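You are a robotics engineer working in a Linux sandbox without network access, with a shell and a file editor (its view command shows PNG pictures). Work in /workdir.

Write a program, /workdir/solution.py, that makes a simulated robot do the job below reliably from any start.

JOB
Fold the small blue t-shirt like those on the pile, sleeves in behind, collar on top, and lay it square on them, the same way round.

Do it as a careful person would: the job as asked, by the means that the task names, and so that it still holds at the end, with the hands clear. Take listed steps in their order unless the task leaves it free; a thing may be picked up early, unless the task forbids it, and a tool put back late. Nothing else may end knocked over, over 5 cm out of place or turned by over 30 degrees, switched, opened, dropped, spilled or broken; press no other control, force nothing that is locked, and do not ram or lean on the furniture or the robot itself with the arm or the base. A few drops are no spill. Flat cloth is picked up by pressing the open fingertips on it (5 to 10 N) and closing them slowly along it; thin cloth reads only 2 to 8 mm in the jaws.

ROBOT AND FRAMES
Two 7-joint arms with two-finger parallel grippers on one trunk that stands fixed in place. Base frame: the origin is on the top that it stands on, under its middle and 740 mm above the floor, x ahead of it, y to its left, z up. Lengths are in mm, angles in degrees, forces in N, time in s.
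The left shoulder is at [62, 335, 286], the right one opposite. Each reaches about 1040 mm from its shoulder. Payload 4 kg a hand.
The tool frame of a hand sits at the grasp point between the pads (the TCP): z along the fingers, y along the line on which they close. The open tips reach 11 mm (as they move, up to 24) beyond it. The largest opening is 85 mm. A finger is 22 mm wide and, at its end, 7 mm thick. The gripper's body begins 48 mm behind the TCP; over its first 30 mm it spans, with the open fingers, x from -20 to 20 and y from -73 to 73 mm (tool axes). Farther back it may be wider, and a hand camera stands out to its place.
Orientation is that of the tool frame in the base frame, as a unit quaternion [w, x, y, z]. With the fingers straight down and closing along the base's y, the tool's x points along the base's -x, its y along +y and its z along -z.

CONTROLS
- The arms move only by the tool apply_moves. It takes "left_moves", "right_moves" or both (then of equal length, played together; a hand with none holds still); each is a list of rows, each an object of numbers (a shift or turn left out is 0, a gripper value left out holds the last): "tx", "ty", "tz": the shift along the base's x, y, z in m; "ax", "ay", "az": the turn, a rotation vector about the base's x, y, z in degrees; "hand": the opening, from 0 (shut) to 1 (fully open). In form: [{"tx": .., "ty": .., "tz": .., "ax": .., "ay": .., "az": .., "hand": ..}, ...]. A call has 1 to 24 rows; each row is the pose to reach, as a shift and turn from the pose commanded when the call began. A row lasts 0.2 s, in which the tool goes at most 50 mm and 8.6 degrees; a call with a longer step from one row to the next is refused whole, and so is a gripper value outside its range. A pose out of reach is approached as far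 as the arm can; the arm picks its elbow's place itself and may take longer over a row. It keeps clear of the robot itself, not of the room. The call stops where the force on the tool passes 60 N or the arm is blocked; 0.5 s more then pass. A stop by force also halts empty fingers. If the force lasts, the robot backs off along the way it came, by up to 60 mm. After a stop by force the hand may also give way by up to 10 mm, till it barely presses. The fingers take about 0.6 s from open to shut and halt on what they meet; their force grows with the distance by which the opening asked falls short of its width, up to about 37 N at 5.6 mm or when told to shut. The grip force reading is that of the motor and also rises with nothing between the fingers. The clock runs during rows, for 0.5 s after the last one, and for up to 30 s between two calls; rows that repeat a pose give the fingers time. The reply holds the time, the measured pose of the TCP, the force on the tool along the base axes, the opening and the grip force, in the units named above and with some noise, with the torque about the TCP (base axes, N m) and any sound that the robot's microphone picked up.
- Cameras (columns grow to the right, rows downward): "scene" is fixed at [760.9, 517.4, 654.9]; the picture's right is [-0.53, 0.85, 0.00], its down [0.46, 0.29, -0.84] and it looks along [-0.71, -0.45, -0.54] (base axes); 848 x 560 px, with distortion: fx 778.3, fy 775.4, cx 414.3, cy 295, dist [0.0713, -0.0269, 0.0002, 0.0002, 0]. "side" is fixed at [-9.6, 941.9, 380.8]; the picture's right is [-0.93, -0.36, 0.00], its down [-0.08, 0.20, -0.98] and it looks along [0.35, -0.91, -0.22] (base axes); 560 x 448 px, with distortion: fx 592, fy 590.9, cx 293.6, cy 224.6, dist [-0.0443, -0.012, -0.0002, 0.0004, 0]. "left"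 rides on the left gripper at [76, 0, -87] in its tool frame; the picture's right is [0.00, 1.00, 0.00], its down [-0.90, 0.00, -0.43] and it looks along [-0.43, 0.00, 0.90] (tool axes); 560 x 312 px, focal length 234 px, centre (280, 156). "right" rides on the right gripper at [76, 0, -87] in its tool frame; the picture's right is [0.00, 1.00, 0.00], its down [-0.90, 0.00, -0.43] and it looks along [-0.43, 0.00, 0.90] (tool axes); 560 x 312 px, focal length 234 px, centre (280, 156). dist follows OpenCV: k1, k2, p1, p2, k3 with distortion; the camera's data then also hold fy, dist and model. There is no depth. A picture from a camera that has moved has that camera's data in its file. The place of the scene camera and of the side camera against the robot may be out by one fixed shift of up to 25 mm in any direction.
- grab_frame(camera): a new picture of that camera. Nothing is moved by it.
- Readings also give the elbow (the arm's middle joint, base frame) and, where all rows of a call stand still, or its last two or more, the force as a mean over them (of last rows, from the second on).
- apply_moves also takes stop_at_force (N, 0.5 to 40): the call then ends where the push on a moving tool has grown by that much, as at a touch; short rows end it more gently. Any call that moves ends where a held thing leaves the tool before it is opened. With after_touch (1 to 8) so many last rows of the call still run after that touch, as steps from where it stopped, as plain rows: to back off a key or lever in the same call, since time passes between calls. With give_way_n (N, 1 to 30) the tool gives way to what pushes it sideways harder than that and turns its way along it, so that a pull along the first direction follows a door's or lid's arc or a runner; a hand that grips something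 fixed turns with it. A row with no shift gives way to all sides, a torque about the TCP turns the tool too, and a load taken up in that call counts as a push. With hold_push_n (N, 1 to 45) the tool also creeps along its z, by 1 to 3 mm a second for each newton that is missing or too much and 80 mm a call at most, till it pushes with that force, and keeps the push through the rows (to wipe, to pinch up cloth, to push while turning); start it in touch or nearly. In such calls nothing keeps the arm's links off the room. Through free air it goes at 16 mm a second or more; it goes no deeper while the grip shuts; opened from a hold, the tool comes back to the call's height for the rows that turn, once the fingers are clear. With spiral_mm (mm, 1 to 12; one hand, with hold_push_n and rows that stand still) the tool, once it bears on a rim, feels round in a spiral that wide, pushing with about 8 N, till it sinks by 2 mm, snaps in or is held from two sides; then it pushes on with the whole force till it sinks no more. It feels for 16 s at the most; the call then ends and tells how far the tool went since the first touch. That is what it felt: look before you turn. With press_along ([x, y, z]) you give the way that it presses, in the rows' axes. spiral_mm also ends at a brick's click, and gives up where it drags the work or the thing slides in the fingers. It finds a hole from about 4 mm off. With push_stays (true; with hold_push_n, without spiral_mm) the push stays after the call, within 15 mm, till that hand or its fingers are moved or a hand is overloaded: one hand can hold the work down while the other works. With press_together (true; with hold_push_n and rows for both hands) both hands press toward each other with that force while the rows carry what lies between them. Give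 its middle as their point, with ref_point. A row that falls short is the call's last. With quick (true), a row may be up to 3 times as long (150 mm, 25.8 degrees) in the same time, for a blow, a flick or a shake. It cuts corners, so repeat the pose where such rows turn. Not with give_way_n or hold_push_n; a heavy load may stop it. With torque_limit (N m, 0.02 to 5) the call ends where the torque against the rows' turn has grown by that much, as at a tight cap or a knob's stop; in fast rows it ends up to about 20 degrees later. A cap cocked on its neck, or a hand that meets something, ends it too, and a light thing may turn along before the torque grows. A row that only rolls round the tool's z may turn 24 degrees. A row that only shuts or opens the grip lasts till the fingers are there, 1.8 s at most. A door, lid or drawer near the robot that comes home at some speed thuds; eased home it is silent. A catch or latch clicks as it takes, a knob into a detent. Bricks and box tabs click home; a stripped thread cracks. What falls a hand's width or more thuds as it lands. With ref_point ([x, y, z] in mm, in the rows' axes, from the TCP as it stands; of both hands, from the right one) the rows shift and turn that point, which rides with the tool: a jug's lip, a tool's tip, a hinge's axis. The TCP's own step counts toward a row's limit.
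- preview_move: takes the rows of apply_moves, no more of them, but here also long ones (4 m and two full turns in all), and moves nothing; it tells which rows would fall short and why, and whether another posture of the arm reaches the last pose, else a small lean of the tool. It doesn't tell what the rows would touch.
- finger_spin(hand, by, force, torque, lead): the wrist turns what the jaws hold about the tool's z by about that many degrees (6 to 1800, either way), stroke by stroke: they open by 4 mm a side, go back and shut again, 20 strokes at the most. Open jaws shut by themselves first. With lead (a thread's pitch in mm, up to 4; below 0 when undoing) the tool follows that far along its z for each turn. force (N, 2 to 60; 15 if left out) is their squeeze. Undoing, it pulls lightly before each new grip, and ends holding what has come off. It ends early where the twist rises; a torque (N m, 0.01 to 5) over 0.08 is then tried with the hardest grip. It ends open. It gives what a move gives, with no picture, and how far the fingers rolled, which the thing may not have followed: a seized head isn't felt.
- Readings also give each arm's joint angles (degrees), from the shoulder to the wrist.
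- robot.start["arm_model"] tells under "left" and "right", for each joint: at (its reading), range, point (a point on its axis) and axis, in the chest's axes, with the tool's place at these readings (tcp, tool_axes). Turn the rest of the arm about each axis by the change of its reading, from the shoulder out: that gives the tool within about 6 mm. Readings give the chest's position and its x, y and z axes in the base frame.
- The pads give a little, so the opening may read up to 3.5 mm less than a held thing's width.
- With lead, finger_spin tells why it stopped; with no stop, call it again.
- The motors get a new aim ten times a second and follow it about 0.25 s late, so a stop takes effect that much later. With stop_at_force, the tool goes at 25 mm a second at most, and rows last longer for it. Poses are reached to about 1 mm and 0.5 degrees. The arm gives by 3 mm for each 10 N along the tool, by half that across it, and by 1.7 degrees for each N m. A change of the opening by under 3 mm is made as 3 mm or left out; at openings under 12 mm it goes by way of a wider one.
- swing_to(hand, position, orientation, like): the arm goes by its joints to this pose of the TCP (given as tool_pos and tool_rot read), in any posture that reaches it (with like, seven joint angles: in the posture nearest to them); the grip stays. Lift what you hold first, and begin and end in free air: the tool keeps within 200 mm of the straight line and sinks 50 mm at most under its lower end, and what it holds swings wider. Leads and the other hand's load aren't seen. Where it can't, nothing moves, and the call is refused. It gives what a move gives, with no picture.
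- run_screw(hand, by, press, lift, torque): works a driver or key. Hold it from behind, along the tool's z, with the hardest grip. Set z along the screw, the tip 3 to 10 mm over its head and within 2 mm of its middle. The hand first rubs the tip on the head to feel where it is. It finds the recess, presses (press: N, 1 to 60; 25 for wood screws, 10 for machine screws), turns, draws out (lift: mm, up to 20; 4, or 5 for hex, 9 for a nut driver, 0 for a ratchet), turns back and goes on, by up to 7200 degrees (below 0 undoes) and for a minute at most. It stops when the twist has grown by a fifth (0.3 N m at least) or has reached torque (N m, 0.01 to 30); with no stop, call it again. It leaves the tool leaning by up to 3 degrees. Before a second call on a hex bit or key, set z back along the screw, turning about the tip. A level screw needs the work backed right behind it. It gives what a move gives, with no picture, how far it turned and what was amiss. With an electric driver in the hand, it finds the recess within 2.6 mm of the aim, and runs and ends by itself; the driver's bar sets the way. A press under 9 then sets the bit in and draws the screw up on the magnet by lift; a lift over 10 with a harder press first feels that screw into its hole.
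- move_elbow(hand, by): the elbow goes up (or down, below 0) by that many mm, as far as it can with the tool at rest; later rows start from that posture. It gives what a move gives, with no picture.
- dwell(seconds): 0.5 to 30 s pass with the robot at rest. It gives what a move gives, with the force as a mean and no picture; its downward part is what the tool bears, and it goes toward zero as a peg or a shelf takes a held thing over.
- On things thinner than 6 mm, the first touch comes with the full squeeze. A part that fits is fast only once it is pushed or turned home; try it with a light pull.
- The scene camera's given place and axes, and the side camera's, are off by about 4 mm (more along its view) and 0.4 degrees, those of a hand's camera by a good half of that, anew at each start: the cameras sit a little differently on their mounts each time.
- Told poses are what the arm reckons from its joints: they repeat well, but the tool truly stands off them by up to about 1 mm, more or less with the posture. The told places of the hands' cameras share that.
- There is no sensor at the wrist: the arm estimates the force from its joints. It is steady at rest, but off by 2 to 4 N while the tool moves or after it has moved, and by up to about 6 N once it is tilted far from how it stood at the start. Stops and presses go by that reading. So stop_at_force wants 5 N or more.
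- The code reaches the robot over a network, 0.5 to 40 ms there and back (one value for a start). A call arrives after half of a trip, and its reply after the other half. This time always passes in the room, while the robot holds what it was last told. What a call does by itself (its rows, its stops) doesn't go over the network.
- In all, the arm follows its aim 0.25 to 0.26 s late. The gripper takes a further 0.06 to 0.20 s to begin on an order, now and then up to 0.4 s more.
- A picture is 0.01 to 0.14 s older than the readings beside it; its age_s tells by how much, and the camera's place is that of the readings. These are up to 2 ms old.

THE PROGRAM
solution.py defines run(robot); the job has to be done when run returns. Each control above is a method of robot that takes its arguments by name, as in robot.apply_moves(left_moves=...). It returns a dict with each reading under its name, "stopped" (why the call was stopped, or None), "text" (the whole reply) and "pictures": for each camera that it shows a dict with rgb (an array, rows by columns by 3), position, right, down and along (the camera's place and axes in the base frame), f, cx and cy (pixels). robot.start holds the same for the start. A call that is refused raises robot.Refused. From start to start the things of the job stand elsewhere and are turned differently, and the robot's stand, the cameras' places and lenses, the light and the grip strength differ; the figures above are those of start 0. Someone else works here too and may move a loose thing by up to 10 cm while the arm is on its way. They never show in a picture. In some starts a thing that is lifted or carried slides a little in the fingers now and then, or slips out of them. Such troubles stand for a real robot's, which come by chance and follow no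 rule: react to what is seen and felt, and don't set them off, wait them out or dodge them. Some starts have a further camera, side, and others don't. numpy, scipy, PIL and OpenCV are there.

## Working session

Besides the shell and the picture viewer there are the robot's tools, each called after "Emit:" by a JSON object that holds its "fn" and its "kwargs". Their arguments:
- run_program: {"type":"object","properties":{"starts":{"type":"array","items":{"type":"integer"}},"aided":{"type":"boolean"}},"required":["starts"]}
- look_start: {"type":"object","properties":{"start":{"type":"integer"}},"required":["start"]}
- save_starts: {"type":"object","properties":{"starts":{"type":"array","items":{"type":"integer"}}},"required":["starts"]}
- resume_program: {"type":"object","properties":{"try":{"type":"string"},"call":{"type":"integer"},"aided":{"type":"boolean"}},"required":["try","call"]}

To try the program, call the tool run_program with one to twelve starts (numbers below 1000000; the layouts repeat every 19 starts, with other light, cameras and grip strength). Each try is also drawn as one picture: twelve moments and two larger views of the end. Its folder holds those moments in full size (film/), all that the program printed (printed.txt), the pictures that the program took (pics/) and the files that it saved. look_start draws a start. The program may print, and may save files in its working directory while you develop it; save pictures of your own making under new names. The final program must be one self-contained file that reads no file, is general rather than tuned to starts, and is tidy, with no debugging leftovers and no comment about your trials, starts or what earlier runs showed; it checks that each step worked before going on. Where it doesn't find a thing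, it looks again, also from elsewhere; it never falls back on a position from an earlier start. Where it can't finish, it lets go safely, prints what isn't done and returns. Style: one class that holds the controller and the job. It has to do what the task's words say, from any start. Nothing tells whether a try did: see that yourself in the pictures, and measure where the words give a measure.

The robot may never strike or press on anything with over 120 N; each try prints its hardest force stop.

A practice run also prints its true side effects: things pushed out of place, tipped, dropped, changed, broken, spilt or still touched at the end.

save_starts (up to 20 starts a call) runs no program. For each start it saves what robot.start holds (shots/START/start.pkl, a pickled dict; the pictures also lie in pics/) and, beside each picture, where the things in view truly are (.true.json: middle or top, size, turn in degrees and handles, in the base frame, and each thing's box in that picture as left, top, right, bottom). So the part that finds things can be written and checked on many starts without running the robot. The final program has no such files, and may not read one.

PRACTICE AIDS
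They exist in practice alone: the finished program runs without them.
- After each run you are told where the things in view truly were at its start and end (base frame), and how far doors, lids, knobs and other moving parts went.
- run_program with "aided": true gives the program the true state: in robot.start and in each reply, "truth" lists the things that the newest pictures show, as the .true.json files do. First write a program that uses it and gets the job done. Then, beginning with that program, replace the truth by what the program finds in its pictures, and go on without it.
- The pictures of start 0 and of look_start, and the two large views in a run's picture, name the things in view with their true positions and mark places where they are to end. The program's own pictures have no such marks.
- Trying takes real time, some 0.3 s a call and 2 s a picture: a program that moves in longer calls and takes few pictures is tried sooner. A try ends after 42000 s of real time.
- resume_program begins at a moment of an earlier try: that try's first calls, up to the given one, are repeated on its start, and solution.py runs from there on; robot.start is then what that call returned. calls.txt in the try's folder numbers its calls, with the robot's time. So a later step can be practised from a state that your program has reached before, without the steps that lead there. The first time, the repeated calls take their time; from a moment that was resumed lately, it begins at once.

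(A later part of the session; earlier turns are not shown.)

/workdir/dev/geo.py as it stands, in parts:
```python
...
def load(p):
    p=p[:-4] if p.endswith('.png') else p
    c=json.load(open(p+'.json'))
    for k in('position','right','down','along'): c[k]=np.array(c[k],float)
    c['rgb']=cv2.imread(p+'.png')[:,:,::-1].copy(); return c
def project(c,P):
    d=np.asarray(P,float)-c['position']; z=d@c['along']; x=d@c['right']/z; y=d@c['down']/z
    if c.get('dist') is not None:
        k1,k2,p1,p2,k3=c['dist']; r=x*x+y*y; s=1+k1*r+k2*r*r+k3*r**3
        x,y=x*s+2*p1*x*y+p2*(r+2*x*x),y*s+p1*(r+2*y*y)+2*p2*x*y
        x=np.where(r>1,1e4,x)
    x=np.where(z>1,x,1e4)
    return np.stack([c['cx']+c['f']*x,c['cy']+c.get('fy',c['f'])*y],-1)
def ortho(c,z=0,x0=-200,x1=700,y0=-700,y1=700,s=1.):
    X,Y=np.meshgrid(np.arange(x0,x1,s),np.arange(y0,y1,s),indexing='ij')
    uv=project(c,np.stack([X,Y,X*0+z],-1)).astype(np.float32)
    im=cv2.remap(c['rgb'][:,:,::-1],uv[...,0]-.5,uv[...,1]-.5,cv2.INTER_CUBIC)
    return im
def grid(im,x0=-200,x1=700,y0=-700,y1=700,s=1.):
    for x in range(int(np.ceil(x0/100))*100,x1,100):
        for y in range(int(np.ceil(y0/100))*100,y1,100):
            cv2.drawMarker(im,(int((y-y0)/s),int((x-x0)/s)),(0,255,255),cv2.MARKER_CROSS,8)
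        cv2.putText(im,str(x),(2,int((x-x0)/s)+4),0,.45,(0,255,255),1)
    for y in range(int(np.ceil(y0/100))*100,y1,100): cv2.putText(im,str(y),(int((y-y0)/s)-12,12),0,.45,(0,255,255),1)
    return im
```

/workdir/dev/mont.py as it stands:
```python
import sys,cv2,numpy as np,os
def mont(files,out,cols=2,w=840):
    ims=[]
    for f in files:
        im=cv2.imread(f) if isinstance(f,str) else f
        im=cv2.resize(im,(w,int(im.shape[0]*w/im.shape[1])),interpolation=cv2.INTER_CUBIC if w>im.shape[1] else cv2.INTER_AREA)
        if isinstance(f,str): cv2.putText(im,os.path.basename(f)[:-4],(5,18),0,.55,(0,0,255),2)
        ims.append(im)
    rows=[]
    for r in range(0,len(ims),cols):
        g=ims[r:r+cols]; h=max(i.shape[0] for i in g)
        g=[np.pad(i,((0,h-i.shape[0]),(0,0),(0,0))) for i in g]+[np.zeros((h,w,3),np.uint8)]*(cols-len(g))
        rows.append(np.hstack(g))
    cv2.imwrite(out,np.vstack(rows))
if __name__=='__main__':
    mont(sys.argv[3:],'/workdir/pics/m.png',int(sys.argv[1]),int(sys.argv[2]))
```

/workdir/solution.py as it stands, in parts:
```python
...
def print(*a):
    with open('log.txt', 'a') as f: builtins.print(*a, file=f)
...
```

View /workdir/start0/pics/000_scene.png

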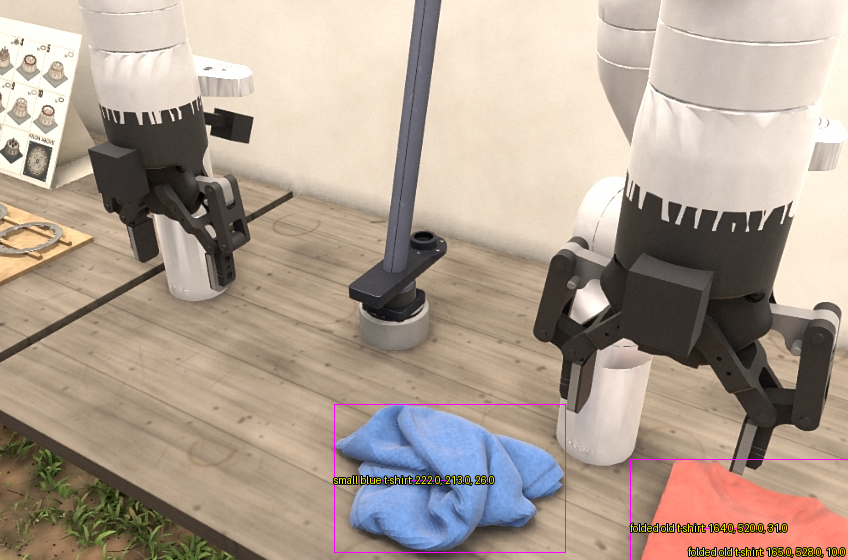

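```bash
cd /workdir; ls runs/005_start17/pics | tr '\n' ' '; ls runs/006_start0/pics | tr '\n' ' '; cat shots/0/pics/*scene.true.json | head -60; cat solution.py | tail -40
```

```text
000_left.json 000_left.png 000_right.json 000_right.png 000_scene.json 000_scene.png 000_side.json 000_side.png 004_left.json 004_left.png 005_right.json 005_right.png 012_left.json 012_left.png 013_scene.json 013_scene.png 020_left.json 020_left.png 022_left.json 022_left.png 025_right.json 025_right.png 026_scene.json 026_scene.png 027_left.json 027_left.png 029_right.json 029_right.png 031_right.json 031_right.png 032_left.json 032_left.png 035_right.json 035_right.png 037_right.json 037_right.png 038_left.json 038_left.png 039_scene.json 039_scene.png 041_right.json 041_right.png 042_scene.json 042_scene.png 044_scene.json 044_scene.png 045_right.json 045_right.png 046_left.json 046_left.png 053_right.json 053_right.png 054_scene.json 054_scene.png 056_right.json 056_right.png 000_left.json 000_left.png 000_right.json 000_right.png 000_scene.json 000_scene.png 000_side.json 000_side.png 002_left.json 002_left.png 003_right.json 003_right.png 006_left.json 006_left.png 007_right.json 007_right.png 010_left.json 010_left.png 011_right.json 011_right.png 013_left.json 013_left.png 014_right.json 014_right.png {"time_s": 0.0, "things": [{"name": "small blue t-shirt", "centre": [222.0, 213.0, 26.0], "corners": [[141.0, 321.0, 7.0], [169.0, 112.0, 8.0], [325.0, 158.0, 5.0], [298.0, 279.0, 31.0]], "top_z": 73.0, "own_corners": [[206.0, 223.0, 1.0], [229.0, 160.0, 1.0], [244.0, 121.0, 5.0], [170.0, 297.0, 1.0]], "lies_open": 0.24, "neck": [202.0, 100.0, 1.0], "box": [334, 404, 565, 552]}, {"name": "folded old t-shirt", "centre": [164.0, 520.0, 31.0], "size": [189.0, 229.0, 21.0], "yaw": 91.0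, "tilt": 0, "foot_top_z": [21.0, 42.0], "box": [630, 459, 862, 597]}, {"name": "folded old t-shirt", "centre": [165.0, 528.0, 10.0], "size": [189.0, 229.0, 21.0], "yaw": 89.0, "tilt": 0, "foot_top_z": [-2.0, 22.0], "box": [849, 547, 866, 597]}]}        return (c['position'] + d * ((z - c['position'][2]) / d[:, 2:]))[:, :2]
    def view(self, h, eye, target, cam=None):
        """state with the camera at eye looking at target, fingers below the axis"""
        eye = np.array(eye, float); a = np.array(target, float) - eye; a /= np.linalg.norm(a)
        up = np.r_[unit(self.azimuth(h, eye) if cam is None else cam), 0.] * -a[2] + np.array([0, 0, 1.]) * np.hypot(*a[:2])
        up -= a * (up @ a); up /= np.linalg.norm(up)
        x = .9025 * up - .4307 * a; z = .4307 * up + .9025 * a
        p = eye - 76 * x + 87 * z
        tilt = np.degrees(np.arccos(-z[2])) * unit(heading(z))
        x0 = Rot.from_rotvec([tilt[1], -tilt[0], 0], degrees=True).inv().apply(x)
        return self.pose(h, p, heading(x0), tilt=tilt, w=85)
    def pinch_path(self, h, xy, cam, w=40, z0=0., press=1.):
        P = lambda z, ww: self.pose(h, np.r_[xy, z], cam, tilt=tilt, w=ww)
        tilt = self.pose(h, np.r_[xy, 22 + z0], cam)[4:6]
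        t = np.radians(np.linalg.norm(tilt)); xy = np.asarray(xy) - 22 * np.sin(t) * unit(heading(tilt))
        Z = lambda ww: z0 + tip(ww) * np.cos(t) - press + 11 * abs(np.sin(np.radians(tilt @ unit(cam)))) + (ww / 2 + 4) * abs(np.sin(np.radians(tilt @ unit(cam + 90))))
        return P(Z(w) + 110, w), [P(Z(w) + 55, w), P(Z(w) + 12, w), P(Z(w), w), P(Z(w / 2), w / 2), P(Z(w / 2), 0)]
import builtins
def print(*a):
    with open('log.txt', 'a') as f: builtins.print(*a, file=f)
def run(robot):
    b = Core(robot)
    both = lambda f: b.go({h: [f(h, SIDE[h])] for h in SIDE}, step=120)
    def pics():
        for h in SIDE: b.picture(h)
    both(lambda h, s: b.pose(h, [300, s * 180, 430], 0, tilt=[-4, 0], w=85)); pics()
    both(lambda h, s: b.pose(h, [150, s * 150, 400], -s * 20, tilt=[-12, 0], w=85)); pics()
    both(lambda h, s: b.pose(h, [330, s * 330, 380], 0, w=85))
    both(lambda h, s: b.pose(h, [220, s * 520, 380], 0, w=85)); pics()
    both(lambda h, s: b.pose(h, [150, s * 580, 300], s * 90, w=85)); pics()
    both(lambda h, s: b.pose(h, [330, s * 330, 380], 0, w=85))
    both(lambda h, s: b.pose(h, [300, s * 180, 430], 0, tilt=[-4, 0], w=85))
    for h in SIDE: b.swing(h, b.state(h))
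    def prev(name, paths):
        t = time.time(); r = robot.preview_move(**b.encode(paths)[0]); print(name, round(time.time() - t, 1), {k: v for k, v in r.items() if k != 'pictures'})
    prev('ok', {h: [b.pose(h, [300, SIDE[h] * 150, 30], 0, w=40)] for h in SIDE})
    for d in (90, 70, 55):
        prev(f'close{d}', {h: [b.pose(h, [300, SIDE[h] * d, 30], 0, w=40)] for h in SIDE})
    for d in (200, 170, 140):
        prev(f'alongx{d}', {h: [b.pose(h, [250 - SIDE[h] * 150, SIDE[h] * 100, 200], 0, w=40), b.pose(h, [250 - SIDE[h] * d / 2, 0, 30], 0, w=40), b.pose(h, [250 - SIDE[h] * d / 2, -200, 30], 0, w=40), b.pose(h, [250 - SIDE[h] * d / 2, 200, 30], 0, w=40)] for h in SIDE})
```

View /workdir/runs/005_start17/film.png

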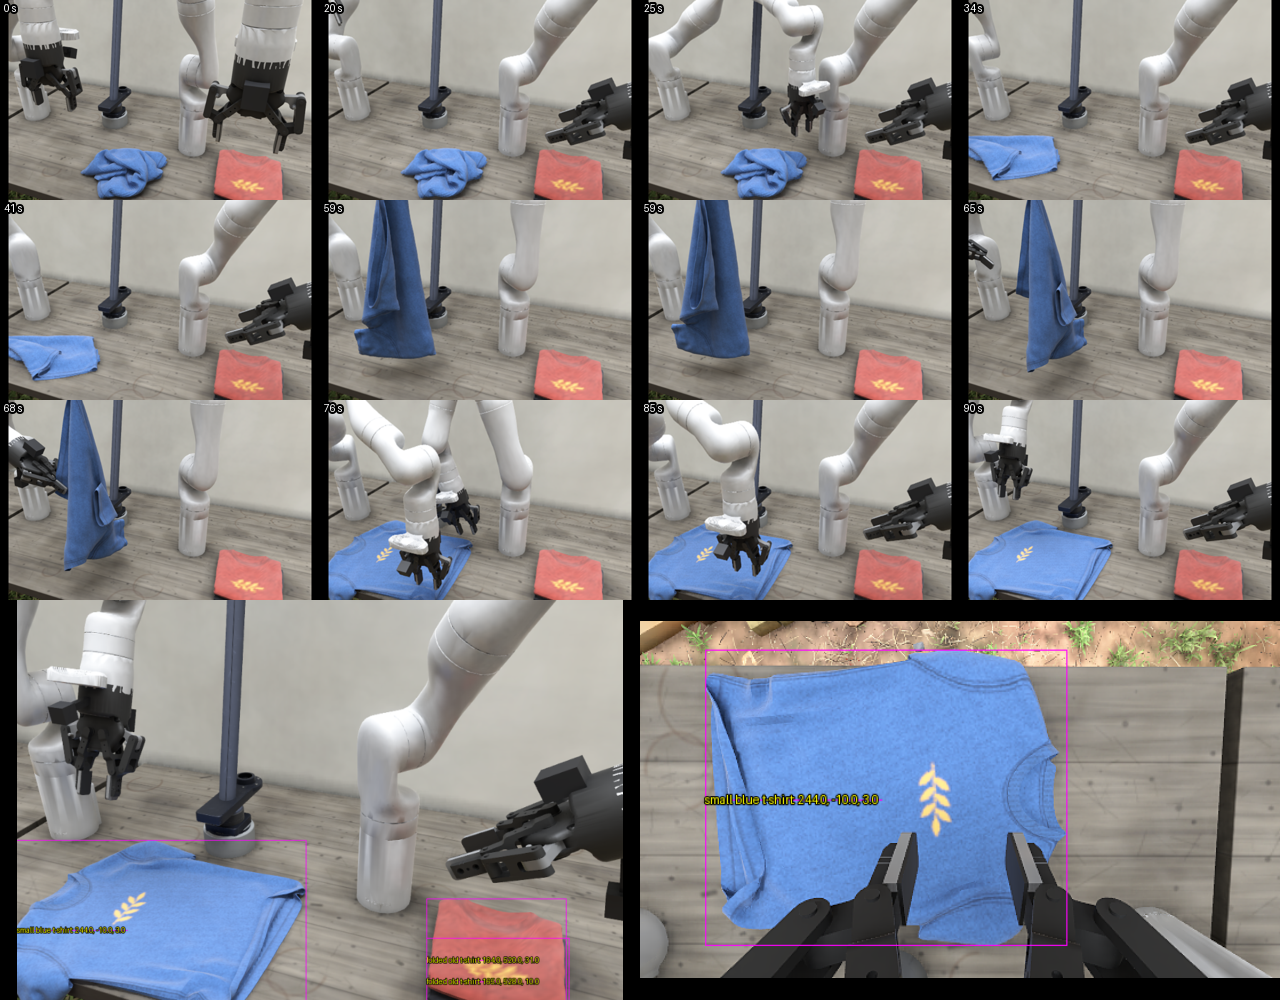

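```bash
cd /workdir; cat > /tmp/a.py <<'E'
import sys,glob; sys.path.insert(0,'dev')
from geo import *; from mont import mont
ims=[]
for s in (0,3,4,9,16,17):
    f=sorted(glob.glob(f'runs/005_start{s}/pics/*left.png'))[3]; c=load(f); print(f,c['position'])
    ims.append(grid(ortho(c,3,0,460,-420,280,.8),0,460,-420,280,.8))
mont(ims,'pics/m.png',2,875)
E
python3 /tmp/a.py
```

```text
runs/005_start0/pics/020_left.png [259.5  49.4 400.6]
runs/005_start3/pics/019_left.png [259.   49.6 400.2]
runs/005_start4/pics/019_left.png [258.9  50.2 400.4]
runs/005_start9/pics/018_left.png [260.3  50.2 400.5]
runs/005_start16/pics/018_left.png [259.7  50.1 399.5]
runs/005_start17/pics/020_left.png [260.2  49.4 400.2]
```

View /workdir/pics/m.png

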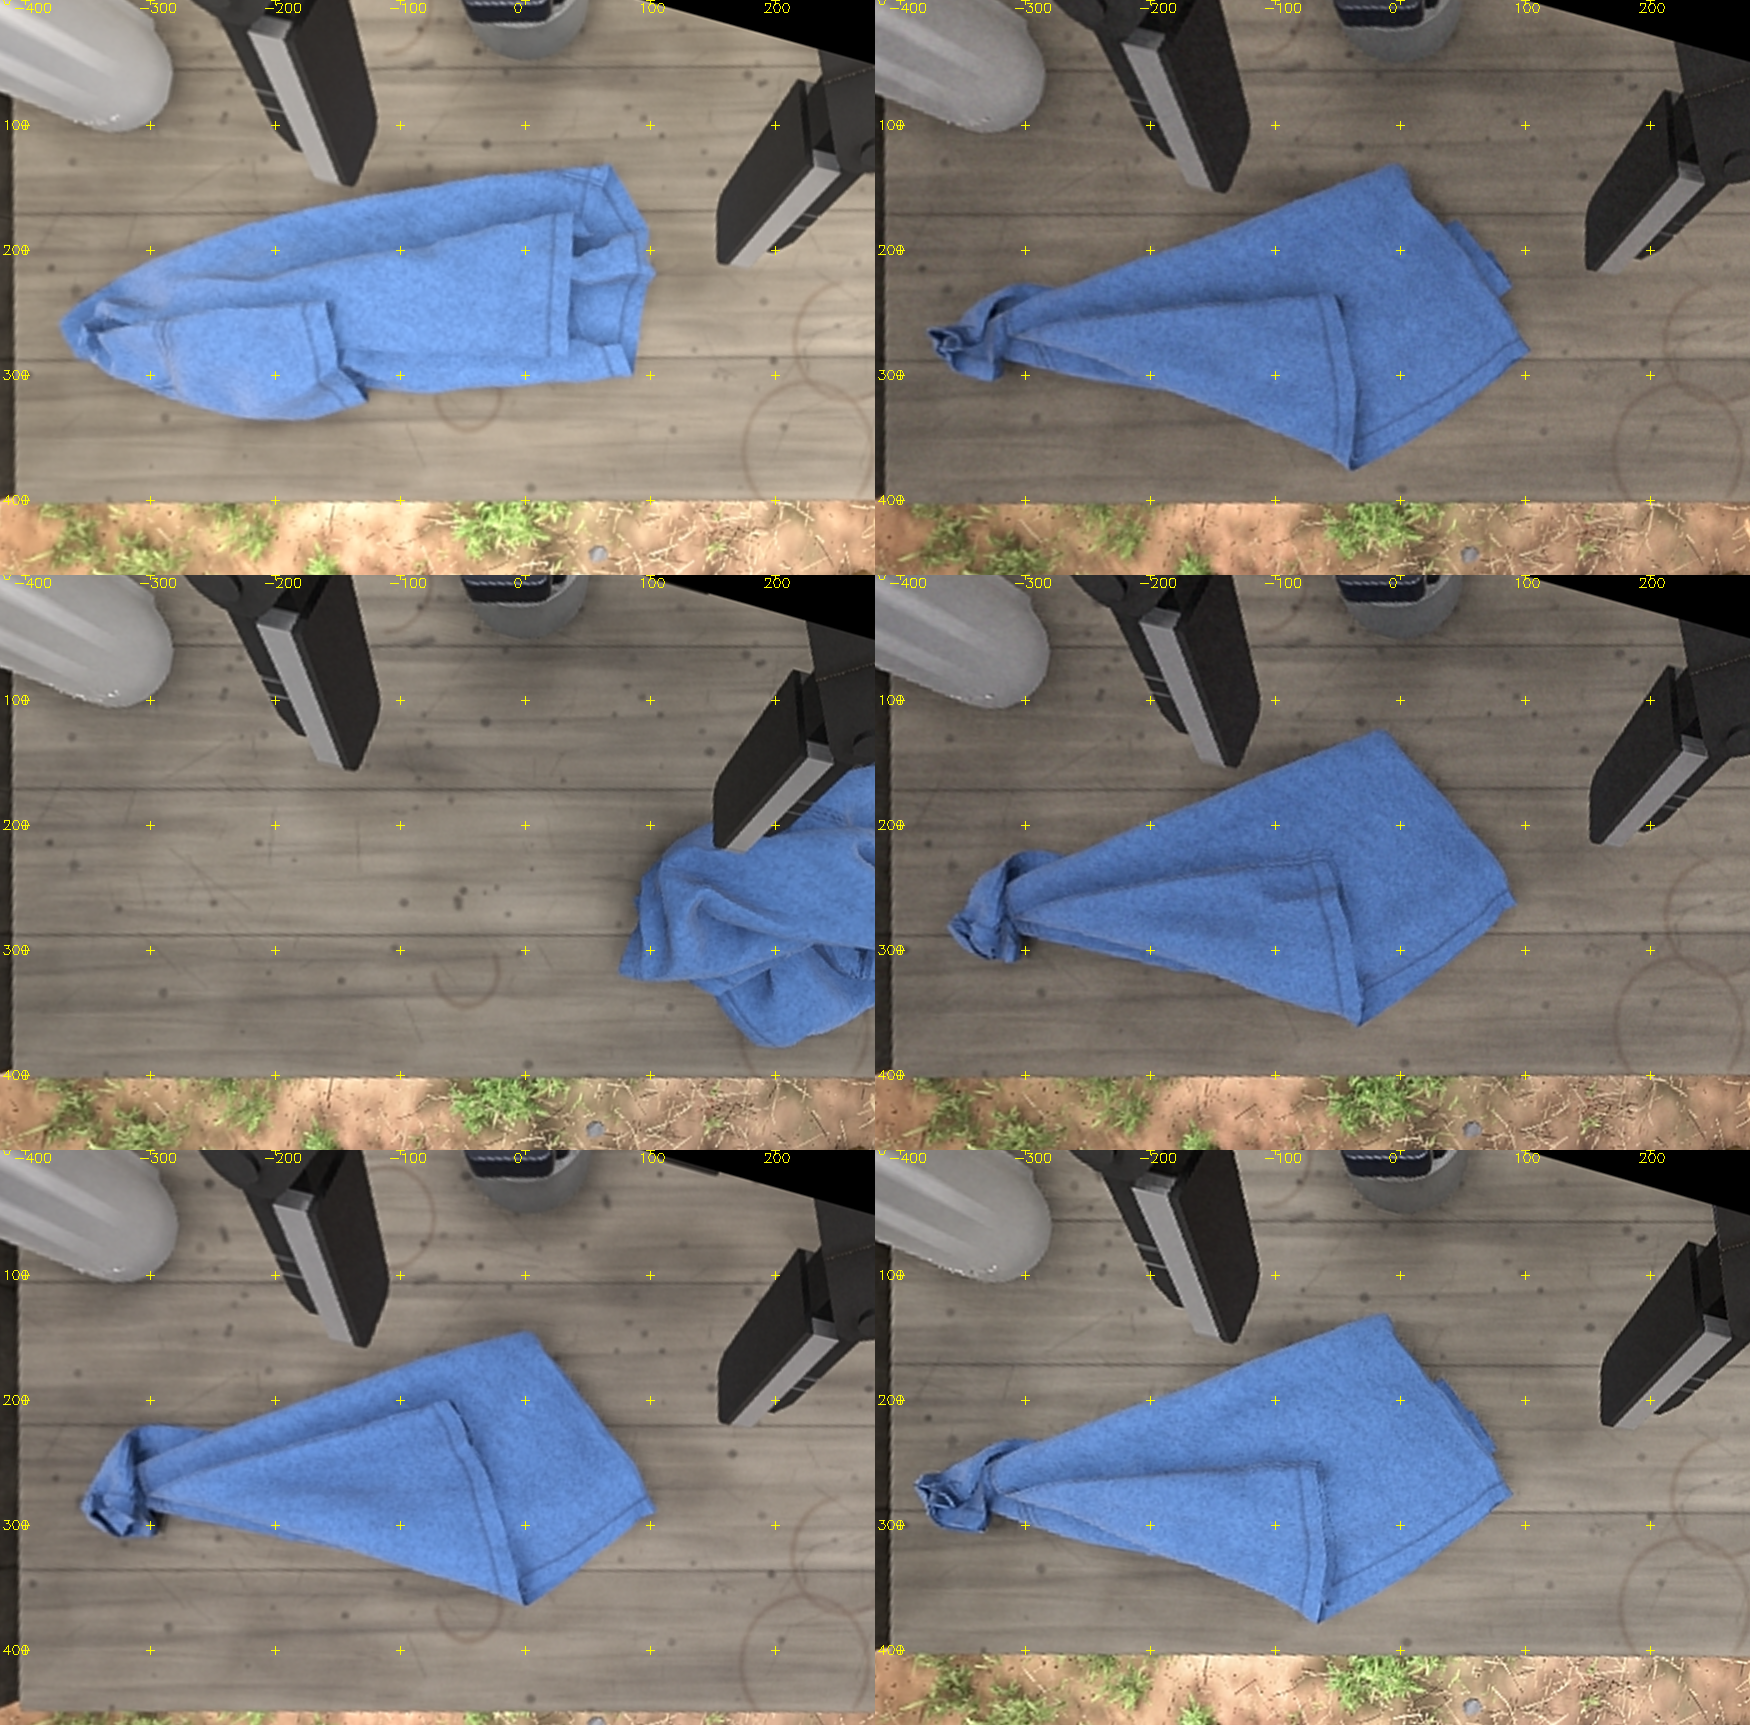

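```bash
cd /workdir; cat > /tmp/a.py <<'E'
import pickle,numpy as np,json,glob
np.set_printoptions(suppress=True,linewidth=200)
for s in range(19):
    d=pickle.load(open(f'shots/{s}/start.pkl','rb'))
    T={}
    for f in glob.glob(f'shots/{s}/pics/*.true.json'):
        for t in json.load(open(f))['things']:
            if 'shirt' in t['name']: T[t['name']+str(t['centre'][2]>20)]=t
    print(s,*[ (np.round(d[h+'_tool_pos']).astype(int).tolist(),np.round(d[h+'_joint angles']).astype(int).tolist()) for h in('left','right')],[np.round(t['centre'][:2]).astype(int).tolist() for k,t in sorted(T.items()) if 'True' in k])
d=pickle.load(open('shots/0/start.pkl','rb')); print(d['arm_model']['left']['range'], d.keys())
E
python3 /tmp/a.py; grep -h '!' runs/006_*/log.txt | cut -c1-150 | sort | uniq -c | head; cut -c1-210 runs/006_start0/log.txt | head -24
```

```text
0 ([414, 457, 361], [16, 10, 44, 88, -7, 85, -152]) ([376, 30, 311], [48, 24, -1, 76, 0, 81, 131]) [[164, 520], [222, 213]]
1 ([441, 609, 278], [-24, 24, 19, 82, -8, 75, -137]) ([375, 31, 334], [48, 23, -1, 72, 0, 85, 131]) [[164, 520], [170, 176]]
2 ([375, -32, 344], [52, 23, 6, 70, -2, 86, 133]) ([359, -557, 262], [-20, 12, 21, 102, -5, 67, -137]) [[36, -520], [-19, -183]]
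3 ([475, 517, 290], [2, 24, 40, 85, -15, 78, -141]) ([376, 21, 353], [48, 22, 0, 70, 0, 88, 132]) [[164, 520], [250, 113]]
4 ([411, 585, 284], [-23, 19, 18, 89, -6, 73, -138]) ([376, 15, 293], [48, 23, 1, 81, 0, 77, 133]) [[164, 520], [261, 206]]
5 ([454, -74, 365], [47, 37, 4, 43, -2, 100, 136]) ([407, -584, 312], [-20, 17, 23, 86, -7, 78, -137]) [[136, -520], [124, -164]]
6 ([466, 579, 326], [-9, 25, 36, 75, -14, 84, -136]) ([376, 6, 315], [47, 21, 1, 79, 0, 80, 134]) [[164, 520], [238, 183]]
7 ([462, 604, 281], [-17, 27, 28, 79, -13, 77, -135]) ([375, 33, 307], [48, 24, -1, 76, 0, 80, 131]) [[214, 520], [202, 132]]
8 ([461, 591, 316], [-13, 25, 33, 76, -13, 83, -135]) ([374, 43, 354], [50, 24, 0, 67, 0, 89, 130]) [[164, 520], [259, 125]]
9 ([481, 526, 280], [1, 25, 40, 84, -16, 76, -140]) ([451, 90, 305], [47, 38, 0, 52, 0, 90, 133]) [[164, 520], [234, 135]]
10 ([388, 492, 326], [15, 9, 49, 96, -7, 78, -145]) ([374, 39, 320], [49, 24, 0, 73, 0, 83, 130]) [[164, 520], [206, 120]]
11 ([410, 489, 351], [26, 16, 66, 89, -14, 85, -139]) ([376, 25, 269], [48, 24, 0, 82, 0, 73, 132]) [[164, 520], [184, 102]]
12 ([408, 632, 299], [-32, 22, 14, 82, -6, 78, -134]) ([375, 29, 311], [52, 23, 5, 76, -2, 81, 133]) [[164, 520], [249, 219]]
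13 ([428, 459, 291], [16, 14, 45, 97, -11, 73, -149]) ([371, 62, 310], [52, 27, 1, 71, -1, 82, 129]) [[164, 520], [167, 165]]
14 ([460, -7, 365], [34, 30, -12, 56, 6, 94, 136]) ([376, -393, 332], [104, -42, 67, 101, 38, 96, 141]) [[136, -520], [144, -153]]
15 ([426, 620, 260], [-29, 24, 15, 86, -6, 71, -136]) ([374, 42, 339], [49, 24, 0, 70, 0, 86, 130]) [[164, 520], [139, 140]]
16 ([344, 525, 365], [-17, 4, 20, 92, -1, 84, -144]) ([374, 46, 336], [50, 25, 0, 69, 0, 86, 130]) [[214, 520], [300, 199]]
17 ([419, 497, 314], [16, 16, 54, 92, -13, 78, -140]) ([371, 61, 281], [52, 27, 0, 75, 0, 77, 129]) [[164, 520], [254, 179]]
18 ([447, 544, 360], [-2, 20, 41, 76, -13, 88, -139]) ([374, 42, 319], [50, 25, 0, 73, 0, 83, 130]) [[164, 520], [255, 110]]
[[-175.0, 175.0], [-126.0, 126.0], [-175.0, 175.0], [2.0, 145.0], [-175.0, 175.0], [-117.0, 117.0], [-175.0, 175.0]] dict_keys(['stopped', 'text', 'clock', 'left_tool_pos', 'left_tool_rot', 'left_wrist_force', 'left_ft_torque', 'left_width', 'left_grasp_force', 'left_joint angles', 'left_elbow', 'right_tool_pos', 'right_tool_rot', 'right_wrist_force', 'right_ft_torque', 'right_width', 'right_grasp_force', 'right_joint angles', 'right_elbow', 'chest position', 'chest axes', 'pictures', 'arm_model'])
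      1      ! right hand out of reach, approached as far as the arm can: row 1 (row 1: joint 6, 7 at its end (1 is at the shoulder); short by 23.0 mm and 17.
      1      ! right hand out of reach, approached as far as the arm can: row 1 (row 1: joint 6, 7 at its end (1 is at the shoulder); short by 32.0 mm and 2.0
      1      ! right hand out of reach, approached as far as the arm can: row 1 (row 1: joint 6, 7 at its end (1 is at the shoulder); short by 33.0 mm and 17.
      1      ! right hand out of reach, approached as far as the arm can: row 1 (row 1: joint 6, 7 at its end (1 is at the shoulder); short by 4.0 mm and 17.0
      1      ! right hand out of reach, approached as far as the arm can: row 1 (row 1: joint 6, 7 at its end (1 is at the shoulder); short by 41.0 mm and 17.
      1      ! right hand out of reach, approached as far as the arm can: row 1 (row 1: joint 6, 7 at its end (1 is at the shoulder); short by 5.0 mm and 17.0
      1      ! right hand out of reach, approached as far as the arm can: row 5 (row 5: joint 6, 7 at its end (1 is at the shoulder); short by 23.0 mm and 17.
[3.6] rows 10 q1 sim 3.6 real 10 tot 10 
     left [300. 180. 430.   0.  -4.   0.  85.] -> [299.8 180.  429.6] F [-1.2, -0.2, -0.4] w 85.2 q [42, -2, 12, 86, -1, 99, -30] el [ 54. 343. 706.]
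     right [ 300. -180.  430.    0.   -4.    0.   85.] -> [ 299.7 -181.3  430.4] F [1.9, 2.0, 1.7] w 85.2 q [50, -2, 20, 86, -1, 99, -31] el [  54. -346.  706.]
[5.3] rows 2 q1 sim 1.7 real 5 tot 16 
     left [150. 150. 400. -20. -12.   0.  85.] -> [150.7 150.  400.5] F [-0.6, -1.2, -0.1] w 85.2 q [58, -11, 7, 100, -8, 98, -32] el [ 22. 399. 699.]
     right [ 150. -150.  400.   20.  -12.    0.   85.] -> [ 149.7 -150.4  400.1] F [1.1, 1.1, 0.4] w 85.2 q [62, -11, 10, 100, -8, 98, -33] el [  28. -404.  699.]
[6.5] rows 3 q1 sim 1.2 real 3 tot 21 
     left [330. 330. 380.   0.   0.   0.  85.] -> [330.6 330.3 379.6] F [-0.1, -0.7, -0.9] w 85.2 q [40, -8, 35, 99, 4, 88, -6] el [ 22. 371. 703.]
     right [ 330. -330.  380.    0.    0.    0.   85.] -> [ 329.8 -330.1  379.9] F [1.5, 2.6, 1.2] w 85.2 q [48, -9, 41, 99, 6, 88, -8] el [  22. -382.  702.]
[8.2] rows 2 q1 sim 1.7 real 5 tot 26 
     left [220. 520. 380.  -0.   0.   0.  85.] -> [220.1 520.  380.7] F [-0.8, -1.0, -1.4] w 85.2 q [36, -27, 53, 102, 21, 94, 15] el [-84. 444. 664.]
     right [ 220. -520.  380.    0.    0.    0.   85.] -> [ 220.7 -520.   380.6] F [0.6, 2.0, 0.2] w 85.2 q [42, -30, 53, 102, 24, 96, 10] el [ -87. -471.  654.]
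[9.8] rows 5 q1 sim 1.6 real 4 tot 32 
     left [150. 580. 300.  90.   0.   0.  85.] -> [150.1 580.3 300.3] F [-0.4, -0.8, -0.6] w 85.2 q [4, -15, 60, 114, 13, 74, -38] el [-40. 345. 694.]
     right [ 150. -580.  300.  -90.    0.    0.   85.] -> [ 150.7 -580.8  299.8] F [0.6, 0.7, 1.7] w 85.2 q [9, -17, 63, 114, 16, 75, -42] el [ -55. -357.  690.]
[11.6] rows 5 q1 sim 1.8 real 5 tot 38 
     left [330. 330. 380.   0.   0.   0.  85.] -> [330.1 329.9 380. ] F [-1.6, -0.5, -1.4] w 85.2 q [36, -8, 30, 100, 4, 87, -6] el [ 18. 369. 703.]
     right [ 330. -330.  380.    0.    0.    0.   85.] -> [ 331.5 -329.3  380.3] F [1.8, 2.2, 0.5] w 85.2 q [42, -9, 35, 99, 5, 88, -7] el [  20. -374.  702.]
[12.7] rows 2 q1 sim 1.1 real 4 tot 42 
     left [300. 180. 430.  -0.  -4.   0.  85.] -> [299.8 180.1 430.5] F [-0.2, -1.4, -0.5] w 85.2 q [44, -2, 14, 86, -1, 99, -31] el [ 54. 343. 706.]
     right [ 300. -180.  430.    0.   -4.    0.   85.] -> [ 300.3 -179.6  429.9] F [0.8, 2.3, -0.6] w 85.2 q [49, -2, 18, 86, -1, 99, -31] el [  55. -345.  706.]
[14.2] swing sim 1.5 real 4 left [300. 180. 430.  -0.  -4.  -0.  85.] -> [300.0, 180.5, 430.7] like [30, -2, 0, 86, -2, 99, -30] q [44, -2, 14, 86, -2, 99, -30] 
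[16.6] swing sim 2.4 real 6 right [ 300. -180.  430.    0.   -4.   -0.   85.] -> [300.5, -179.9, 430.1] like [30, -1, 0, 86, -2, 99, -30] q [41, -2, 11, 86, -2, 99, -30] 
ok 1.0 {'stopped': None, 'text': 'every row is in reach', 'every row is in reach': '', 'truth': [{'name': 'small blue t-shirt', 'centre': [222.0, 213.0, 26.0], 'corners': [[141.0, 321.0, 7.0], [169.0, 112.0, 8.
```

```bash
cd /workdir; grep -l '!' runs/006_*/log.txt; cut -c1-200 runs/006_start14/log.txt | grep -v '^ *left' | head -24; grep -h -E 'alongx|close' runs/006_start0/log.txt | cut -c1-260
```

```text
runs/006_start14/log.txt
[2.0] rows 10 q1 sim 2.0 real 6 tot 6 
     right [ 300. -180.  430.    0.   -4.    0.   85.] -> [ 344.7 -306.   370.5] F [1.5, -0.6, 0.6] w 85.2 q [132, -55, 48, 99, 41, 117, 175] el [ 294. -578.  533.]
     ! right hand out of reach, approached as far as the arm can: row 5 (row 5: joint 6, 7 at its end (1 is at the shoulder); short by 23.0 mm and 17.0 degrees)
[2.8] rows 7 q1 sim 0.8 real 2 tot 11 
     right [ 150. -150.  400.   20.  -12.    0.   85.] -> [ 342.7 -304.3  370.3] F [1.5, -1.2, -0.2] w 85.2 q [132, -55, 48, 99, 41, 117, 176] el [ 295. -576.  533.]
     ! right hand out of reach, approached as far as the arm can: row 1 (row 1: joint 6, 7 at its end (1 is at the shoulder); short by 33.0 mm and 17.0 degrees)
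[3.5] rows 6 q1 sim 0.7 real 2 tot 14 
     right [ 330. -330.  380.    0.    0.    0.   85.] -> [ 342.2 -304.4  370.2] F [1.6, -0.7, -0.4] w 85.2 q [132, -55, 48, 99, 41, 117, 176] el [ 294. -577.  534.]
     ! right hand out of reach, approached as far as the arm can: row 1 (row 1: joint 6, 7 at its end (1 is at the shoulder); short by 5.0 mm and 17.0 degrees)
[4.3] rows 6 q1 sim 0.8 real 2 tot 16 
     right [ 220. -520.  380.    0.    0.    0.   85.] -> [ 341.2 -304.5  369.1] F [2.7, 1.1, 0.7] w 85.2 q [132, -55, 47, 99, 41, 117, 176] el [ 295. -577.  532.]
     ! right hand out of reach, approached as far as the arm can: row 1 (row 1: joint 6, 7 at its end (1 is at the shoulder); short by 41.0 mm and 17.0 degrees)
[5.0] rows 8 q1 sim 0.7 real 2 tot 19 
     right [ 150. -580.  300.  -90.    0.    0.   85.] -> [ 333.9 -312.2  366.5] F [2.4, -1.1, 0.1] w 85.2 q [131, -55, 46, 101, 40, 117, 176] el [ 290. -585.  529.]
     ! right hand out of reach, approached as far as the arm can: row 1 (row 1: joint 6, 7 at its end (1 is at the shoulder); short by 32.0 mm and 2.0 degrees)
[5.8] rows 6 q1 sim 0.8 real 2 tot 24 
     right [ 330. -330.  380.    0.    0.    0.   85.] -> [ 334.1 -311.7  365.6] F [0.5, 0.1, 0.6] w 85.2 q [131, -56, 46, 101, 40, 117, 176] el [ 290. -586.  528.]
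     ! right hand out of reach, approached as far as the arm can: row 1 (row 1: joint 6, 7 at its end (1 is at the shoulder); short by 4.0 mm and 17.0 degrees)
[6.5] rows 6 q1 sim 0.7 real 2 tot 26 
     right [ 300. -180.  430.    0.   -4.    0.   85.] -> [ 332.4 -309.3  365.4] F [1.2, 0.1, 1.1] w 85.2 q [131, -55, 46, 101, 40, 117, 176] el [ 291. -585.  529.]
     ! right hand out of reach, approached as far as the arm can: row 1 (row 1: joint 6, 7 at its end (1 is at the shoulder); short by 23.0 mm and 17.0 degrees)
[7.8] swing sim 1.3 real 3 left [306. 247. 388. -26.  -2.   0.  85.] -> [305.9, 247.0, 388.3] like [18, -6, 0, 97, -1, 91, 9] q [19, -6, 1, 97, -1, 91, 8] 
[22.7] swing sim 14.9 real 36 right [ 332. -309.  365. -105.   -1.    0.   85.] -> [332.0, -309.3, 365.2] like [4, -5, 0, 100, 0, 86, -108] q [6, -5, 2, 100, 0, 85, -109] 
ok 1.1 {'stopped': None, 'text': 'every row is in reach', 'every row is in reach': '', 'truth': [{'name': 'small blue t-shirt', 'centre': [144.0, -153.0, 26.0], 'corners': [[205.0, -57.0, 8.0], [46.0,
close90 0.2 {'stopped': None, 'text': 'every row is in reach', 'every row is in reach': '', 'truth': [{'name': 'small blue t-shirt', 'centre': [222.0, 213.0, 26.0], 'corners': [[141.0, 321.0, 7.0], [169.0, 112.0, 8.0], [325.0, 158.0, 5.0], [298.0, 279.0, 31.0]
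close70 0.2 {'stopped': None, 'text': 'every row is in reach', 'every row is in reach': '', 'truth': [{'name': 'small blue t-shirt', 'centre': [222.0, 213.0, 26.0], 'corners': [[141.0, 321.0, 7.0], [169.0, 112.0, 8.0], [325.0, 158.0, 5.0], [298.0, 279.0, 31.0]
close55 0.2 {'stopped': None, 'text': 'every row is in reach', 'every row is in reach': '', 'truth': [{'name': 'small blue t-shirt', 'centre': [222.0, 213.0, 26.0], 'corners': [[141.0, 321.0, 7.0], [169.0, 112.0, 8.0], [325.0, 158.0, 5.0], [298.0, 279.0, 31.0]
alongx200 3.2 {'stopped': None, 'text': 'every row is in reach', 'every row is in reach': '', 'truth': [{'name': 'small blue t-shirt', 'centre': [222.0, 213.0, 26.0], 'corners': [[141.0, 321.0, 7.0], [169.0, 112.0, 8.0], [325.0, 158.0, 5.0], [298.0, 279.0, 31.
alongx170 2.6 {'stopped': None, 'text': 'left hand would fall short: row 4 (row 4: the arm would meet the other arm; short by 41.0 mm and 2.0 degrees; another posture of the arm reaches the last pose)', 'left hand would fall short': 'row 4 (row 4: the arm woul
alongx140 3.0 {'stopped': None, 'text': 'left hand would fall short: row 4 (row 4: the arm would meet the other arm; short by 71.0 mm and 3.0 degrees; another posture of the arm reaches the last pose)', 'left hand would fall short': 'row 4 (row 4: the arm woul
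```

```bash
cd /workdir; cut -c1-220 runs/005_start17/printed.txt | grep -v '^\.' | grep -v TRUTH | head -60
```

```text
[10.3] swing sim 10.3 real 20 left [228. 206. 410. -49.  10. -24.  85.] -> [227.4, 205.6, 410.1] like [-1, -28, 0, 112, -24, 86, 50] q [2, -28, 1, 112, -23, 85, 49] 
[15.0] swing sim 4.7 real 10 right [ 228. -206.  410.   49.   10.   24.   85.] -> [227.4, -205.4, 410.1] like [-1, -28, 0, 112, -24, 86, 50] q [0, -28, 0, 112, -24, 85, 49] 
first right [168.37241511 261.86657301] 52.47213551252444
[19.6] swing sim 4.6 real 8 left [340. 480. 290.  80.  -8. -55.  85.] -> [339.6, 480.3, 290.0] like [-52, 35, 0, 86, -26, 108, -25] q [-51, 35, 1, 86, -26, 109, -24] 
     ! swing refused right [168. 262. 134.  52.   0.   0.  40.] [ 80.  48.   0.  65.  -0.  67. -27.] it found no way there; nothing moved
[24.8] rows 6 q1 sim 5.2 real 11 tot 53 
     right [168. 262. 134.  52.   0.  -0.  40.] -> [168.6 257.9 136.9] F [-0.8, -0.4, -3.4] w 40.3 q [-81, -55, -129, 65, -41, 76, 0] el [-12.  10. 523.]
     ! right hand out of reach, approached as far as the arm can: row 6 (row 6: the arm would meet the robot's body; short by 4.0 mm and 0.0 degrees)
[28.8] rows 11 q1 sim 4.0 real 81 tot 134 
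     right [250. 100. 560.  70.   6.  14.   0.] -> [249.8 100.4 559.4] F [-0.7, -0.6, -6.4] w 3.2 q [-91, -22, -122, 39, -28, 111, 20] el [  48. -167.  674.]
   lowest [230. 105.  92.]
[34.5] rows 15 q1 sim 5.7 real 122 tot 260 
     right [ 300. -358.  200.   70.    0.    0.   60.] -> [ 300.5 -357.6  199.8] F [-2.0, 1.5, -4.3] w 60.1 q [-116, -4, -102, 128, -5, 51, 87] el [  63. -295.  705.]
[41.0] swing sim 6.5 real 14 right [ 340. -330.  290.  -80.   -8.   55.   85.] -> [339.8, -329.2, 290.0] like [-39, 24, 0, 108, -34, 95, -29] q [-39, 24, 0, 108, -34, 95, -29] 
[47.3] swing sim 6.3 real 19 left [227.  42. 290.  -9.  24. -11.  85.] -> [226.7, 41.7, 289.6] like [79, -7, 0, 123, 27, 51, -85] q [76, -7, -3, 122, 26, 51, -84] 
far [272.15844923  86.50664887] -108.78339571642373
[50.7] swing sim 3.4 real 8 left [268.  73. 132. -19.   0.  -0.  40.] -> [267.3, 73.4, 132.2] like [51, 18, 0, 123, 0, 39, -32] q [49, 18, -2, 123, 1, 39, -33] 
[59.1] rows 12 q1 sim 8.4 real 194 tot 498 
     left [280. 100. 560. -45.   8.  -9.   0.] -> [279.6  99.7 560.4] F [-1.4, 0.8, -1.5] w 3.2 q [45, -2, -1, 63, 0, 108, -1] el [ 51. 347. 706.]
[60.4] rows 3 q1 sim 1.3 real 21 tot 526 
     right [ 440. -100.  290.  -60.  -28.   45.   85.] -> [439.6 -99.2 290. ] F [-1.7, -1.0, -1.0] w 85.0 q [-5, 36, -12, 85, -39, 89, -55] el [ 302. -357.  629.]
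[62.1] rows 3 q1 sim 1.7 real 27 tot 555 
     right [ 280. -130.  290.  -90.    0.   55.   85.] -> [ 279.6 -129.8  289.4] F [-2.3, 1.3, -2.2] w 85.0 q [-20, 3, -6, 136, -57, 72, -41] el [  79. -343.  706.]
turn -101.08256946302966
[64.5] rows 7 q1 sim 2.4 real 48 tot 606 
     left [ 280.  100.  560. -146.    8.   -9.    0.] -> [279.8  99.4 561. ] F [-1.3, 0.1, -0.9] w 3.2 q [47, -2, 1, 62, 0, 108, 100] el [ 52. 347. 706.]
     right [ 280. -130.  306.  -90.    0.   55.   85.] -> [ 280.3 -129.7  306.3] F [-2.4, 1.8, -5.6] w 85.0 q [-20, 1, -6, 134, -56, 74, -45] el [  63. -337.  707.]
[65.3] rows 1 q0 sim 0.8 real 15 tot 624 
     right [ 280. -130.  306.  -90.   -0.   55.   85.] -> [ 280.3 -129.6  306.1] F [-2.4, 1.8, -5.6] w 85.0 q [-20, 1, -6, 134, -56, 74, -45] el [  64. -337.  707.]
[67.6] rows 4 q1 sim 2.3 real 49 tot 679 
     right [297.  20. 290. -90.   0.  55.   0.] -> [296.6  20.1 289.8] F [-2.5, 0.6, -2.8] w 2.5 q [1, 8, -23, 131, -78, 47, -53] el [ 116. -335.  703.]
D 282.26266977375315
[69.8] rows 6 q1 sim 2.2 real 50 tot 733 
     right [ 280. -129.  440.  -90.    0.    0.    0.] -> [ 279.9 -128.8  440.4] F [-1.2, 1.2, -2.1] w 2.5 q [-7, -1, -48, 83, -1, 98, -130] el [  47. -336.  706.]
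     left [280. 129. 440. -90.   0.   0.   0.] -> [279.9 128.4 440.1] F [-0.7, 0.8, 0.0] w 3.2 q [43, -2, 0, 84, 0, 98, 48] el [ 56. 341. 706.]
[76.5] rows 24 q1 sim 6.7 real 155 tot 895 
     left [110. 182.  80.  -0.  -5.  15.  45.] -> [110.5 182.7  80.2] F [0.2, -0.3, -2.3] w 45.4 q [80, 21, 12, 143, -6, 33, -63] el [ 91. 181. 678.]
     right [367. 182.  80.   0.   0.   0.  45.] -> [367.5 182.1  80. ] F [-2.1, -1.8, -0.8] w 44.6 q [44, 56, -32, 69, 29, 64, -78] el [313. -95. 527.]
[78.0] rows 1 q1 sim 1.5 real 9 tot 904 
     left [115. 185. 130.   0.  -4.  12.  45.] -> [115.5 185.5 130. ] F [-0.3, -1.0, -1.8] w 45.4 q [81, 8, 14, 141, -2, 43, -65] el [ 75. 270. 702.]
     right [372. 185. 130.   0.   0.   0.  45.] -> [372.  184.9 129.9] F [-3.3, 0.2, -2.8] w 44.6 q [44, 53, -33, 64, 27, 70, -75] el [ 303. -103.  543.]
[84.6] swing sim 6.6 real 17 left [340. 480. 290.  80.  -8. -55.  85.] -> [340.0, 479.8, 289.5] like [-52, 35, 0, 86, -26, 108, -25] q [-52, 35, 1, 86, -26, 108, -24] 
[87.6] swing sim 3.0 real 7 right [223.   0. 411.   0.  22.   0.  85.] -> [222.3, -0.2, 410.2] like [82, 3, 0, 89, 22, 86, -83] q [77, 3, -6, 89, 22, 86, -84] 
[90.2] swing sim 2.6 real 6 right [222. -90. 221.   0.  22.   0.  85.] -> [222.0, -90.1, 220.5] like [79, 0, 0, 129, 29, 50, -97] q [72, 0, -6, 129, 29, 50, -97] 
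```

```bash
cd /workdir
cat > /tmp/a.py <<'E'
import sys,glob; sys.path.insert(0,'dev')
from geo import *; from mont import mont
np.set_printoptions(precision=2,suppress=True,linewidth=200)
ims=[]
for s in (0,1,2,5,7,8,10,12,13,14,15,16):
  for f in sorted(glob.glob(f'runs/006_start{s}/pics/00[1-3]*t.png')):
    c=load(f); g=cv2.GaussianBlur(c['rgb'].astype(np.float32),(0,0),.8)
    b=(g[...,2]-g[...,0])/(g[...,2]+g[...,0]+30); r=(g[...,0]-g[...,1])/(g[...,1]+g[...,0]+30)
    P=np.array([[x,y,0] for x in range(120,390,10) for y in range(-350,350,10)]); uv=project(c,P).astype(int); ok=(uv[:,0]>0)&(uv[:,0]<560)&(uv[:,1]>0)&(uv[:,1]<185); uv=uv[ok]
    m=project(c,np.array([[-20,0,170],[-40,0,240]])).astype(int).clip(0,[559,311])
    print(s,f[-9:-4],'table b,r',np.array([np.median(b[uv[:,1],uv[:,0]]),np.median(r[uv[:,1],uv[:,0]])]),'rgb',np.median(g[uv[:,1],uv[:,0]],0).round(),'shirt',np.percentile(b[cv2.erode((b>.16).astype(np.uint8),np.ones((5,5)))>0],[2,20,50,90]) if (b>.2).sum()>300 else '','mast',b[m[:,1],m[:,0]],'red',np.percentile(r[r>.17],[20,50,90]) if (r>.17).sum()>300 else '')
E
python3 /tmp/a.py; python3 dev/mont.py 2 840 runs/006_start2/pics/003_right.png runs/006_start0/pics/010_left.png runs/005_start17/pics/056_right.png runs/006_start5/pics/011_right.png
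```

```text
0 _left table b,r [-0.09  0.04] rgb [163. 154. 140.] shirt [0.23 0.28 0.29 0.3 ] mast [0.02 0.07] red [0.26 0.27 0.29]
0 right table b,r [-0.1   0.03] rgb [168. 161. 142.] shirt [0.2  0.26 0.28 0.3 ] mast [0.06 0.06] red [0.19 0.22 0.31]
1 _left table b,r [-0.05  0.04] rgb [122. 114. 113.] shirt [0.27 0.32 0.33 0.34] mast [0.08 0.1 ] red [0.27 0.29 0.31]
1 right table b,r [-0.08  0.04] rgb [136. 126. 119.] shirt [0.23 0.28 0.3  0.32] mast [0.08 0.08] red [0.22 0.24 0.33]
2 _left table b,r [-0.08  0.04] rgb [123. 112. 102.] shirt [0.21 0.27 0.3  0.33] mast [0.04 0.06] red [0.23 0.25 0.3 ]
2 right table b,r [-0.08  0.04] rgb [145. 132. 122.] shirt [0.24 0.28 0.3  0.32] mast [0.05 0.07] red [0.27 0.29 0.31]
5 _left table b,r [-0.08  0.05] rgb [132. 118. 112.] shirt [0.23 0.27 0.3  0.32] mast [-0.04  0.07] red [0.24 0.26 0.33]
5 right table b,r [-0.08  0.04] rgb [130. 119. 112.] shirt [0.25 0.28 0.31 0.33] mast [0.08 0.06] red [0.28 0.29 0.31]
7 _left table b,r [-0.03  0.02] rgb [115. 112. 114.] shirt [0.3  0.34 0.35 0.37] mast [0.09 0.12] red [0.26 0.28 0.29]
7 right table b,r [-0.05  0.03] rgb [139. 133. 130.] shirt [0.26 0.31 0.33 0.35] mast [0.1 0.1] red [0.21 0.25 0.32]
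8 _left table b,r [-0.07  0.03] rgb [150. 145. 135.] shirt [0.25 0.29 0.31 0.32] mast [0.05 0.09] red [0.25 0.27 0.28]
8 right table b,r [-0.11  0.05] rgb [162. 148. 133.] shirt [0.2  0.24 0.27 0.28] mast [0.02 0.04] red [0.21 0.23 0.32]
10 _left table b,r [-0.1   0.05] rgb [105.  95.  88.] shirt [0.24 0.27 0.29 0.3 ] mast [-0.05  0.05] red [0.28 0.31 0.32]
10 right table b,r [-0.11  0.05] rgb [110.  99.  91.] shirt [0.21 0.26 0.28 0.3 ] mast [0.04 0.04] red [0.24 0.26 0.34]
12 _left table b,r [-0.05  0.02] rgb [99. 96. 93.] shirt [0.27 0.32 0.34 0.35] mast [0.09 0.09] red [0.26 0.28 0.3 ]
12 right table b,r [-0.03  0.01] rgb [111. 110. 108.] shirt [0.27 0.32 0.35 0.36] mast [0.12 0.12] red [0.2  0.23 0.29]
13 _left table b,r [-0.09  0.04] rgb [118. 111. 100.] shirt [0.24 0.29 0.3  0.31] mast [0.08 0.08] red [0.27 0.29 0.31]
13 right table b,r [-0.1   0.04] rgb [122. 114. 102.] shirt [0.23 0.27 0.29 0.31] mast [0.06 0.07] red [0.22 0.24 0.31]
14 _left table b,r [-0.08  0.04] rgb [151. 139. 125.] shirt [0.24 0.28 0.3  0.32] mast [0.07 0.07] red 
14 right table b,r [-0.08  0.04] rgb [123. 118. 114.] shirt [0.23 0.28 0.3  0.32] mast [ 0.08 -0.18] red 
15 _left table b,r [-0.05  0.02] rgb [129. 123. 117.] shirt [0.28 0.32 0.33 0.34] mast [0.1 0.1] red [0.26 0.28 0.29]
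15 right table b,r [-0.06  0.03] rgb [129. 122. 115.] shirt [0.25 0.3  0.32 0.34] mast [0.09 0.1 ] red [0.21 0.23 0.3 ]
16 _left table b,r [-0.07  0.03] rgb [137. 129. 122.] shirt [0.26 0.3  0.32 0.33] mast [-0.04  0.07] red [0.27 0.29 0.3 ]
16 right table b,r [-0.06  0.03] rgb [139. 133. 127.] shirt [0.25 0.3  0.32 0.34] mast [-0.04  0.07] red [0.21 0.25 0.33]
```

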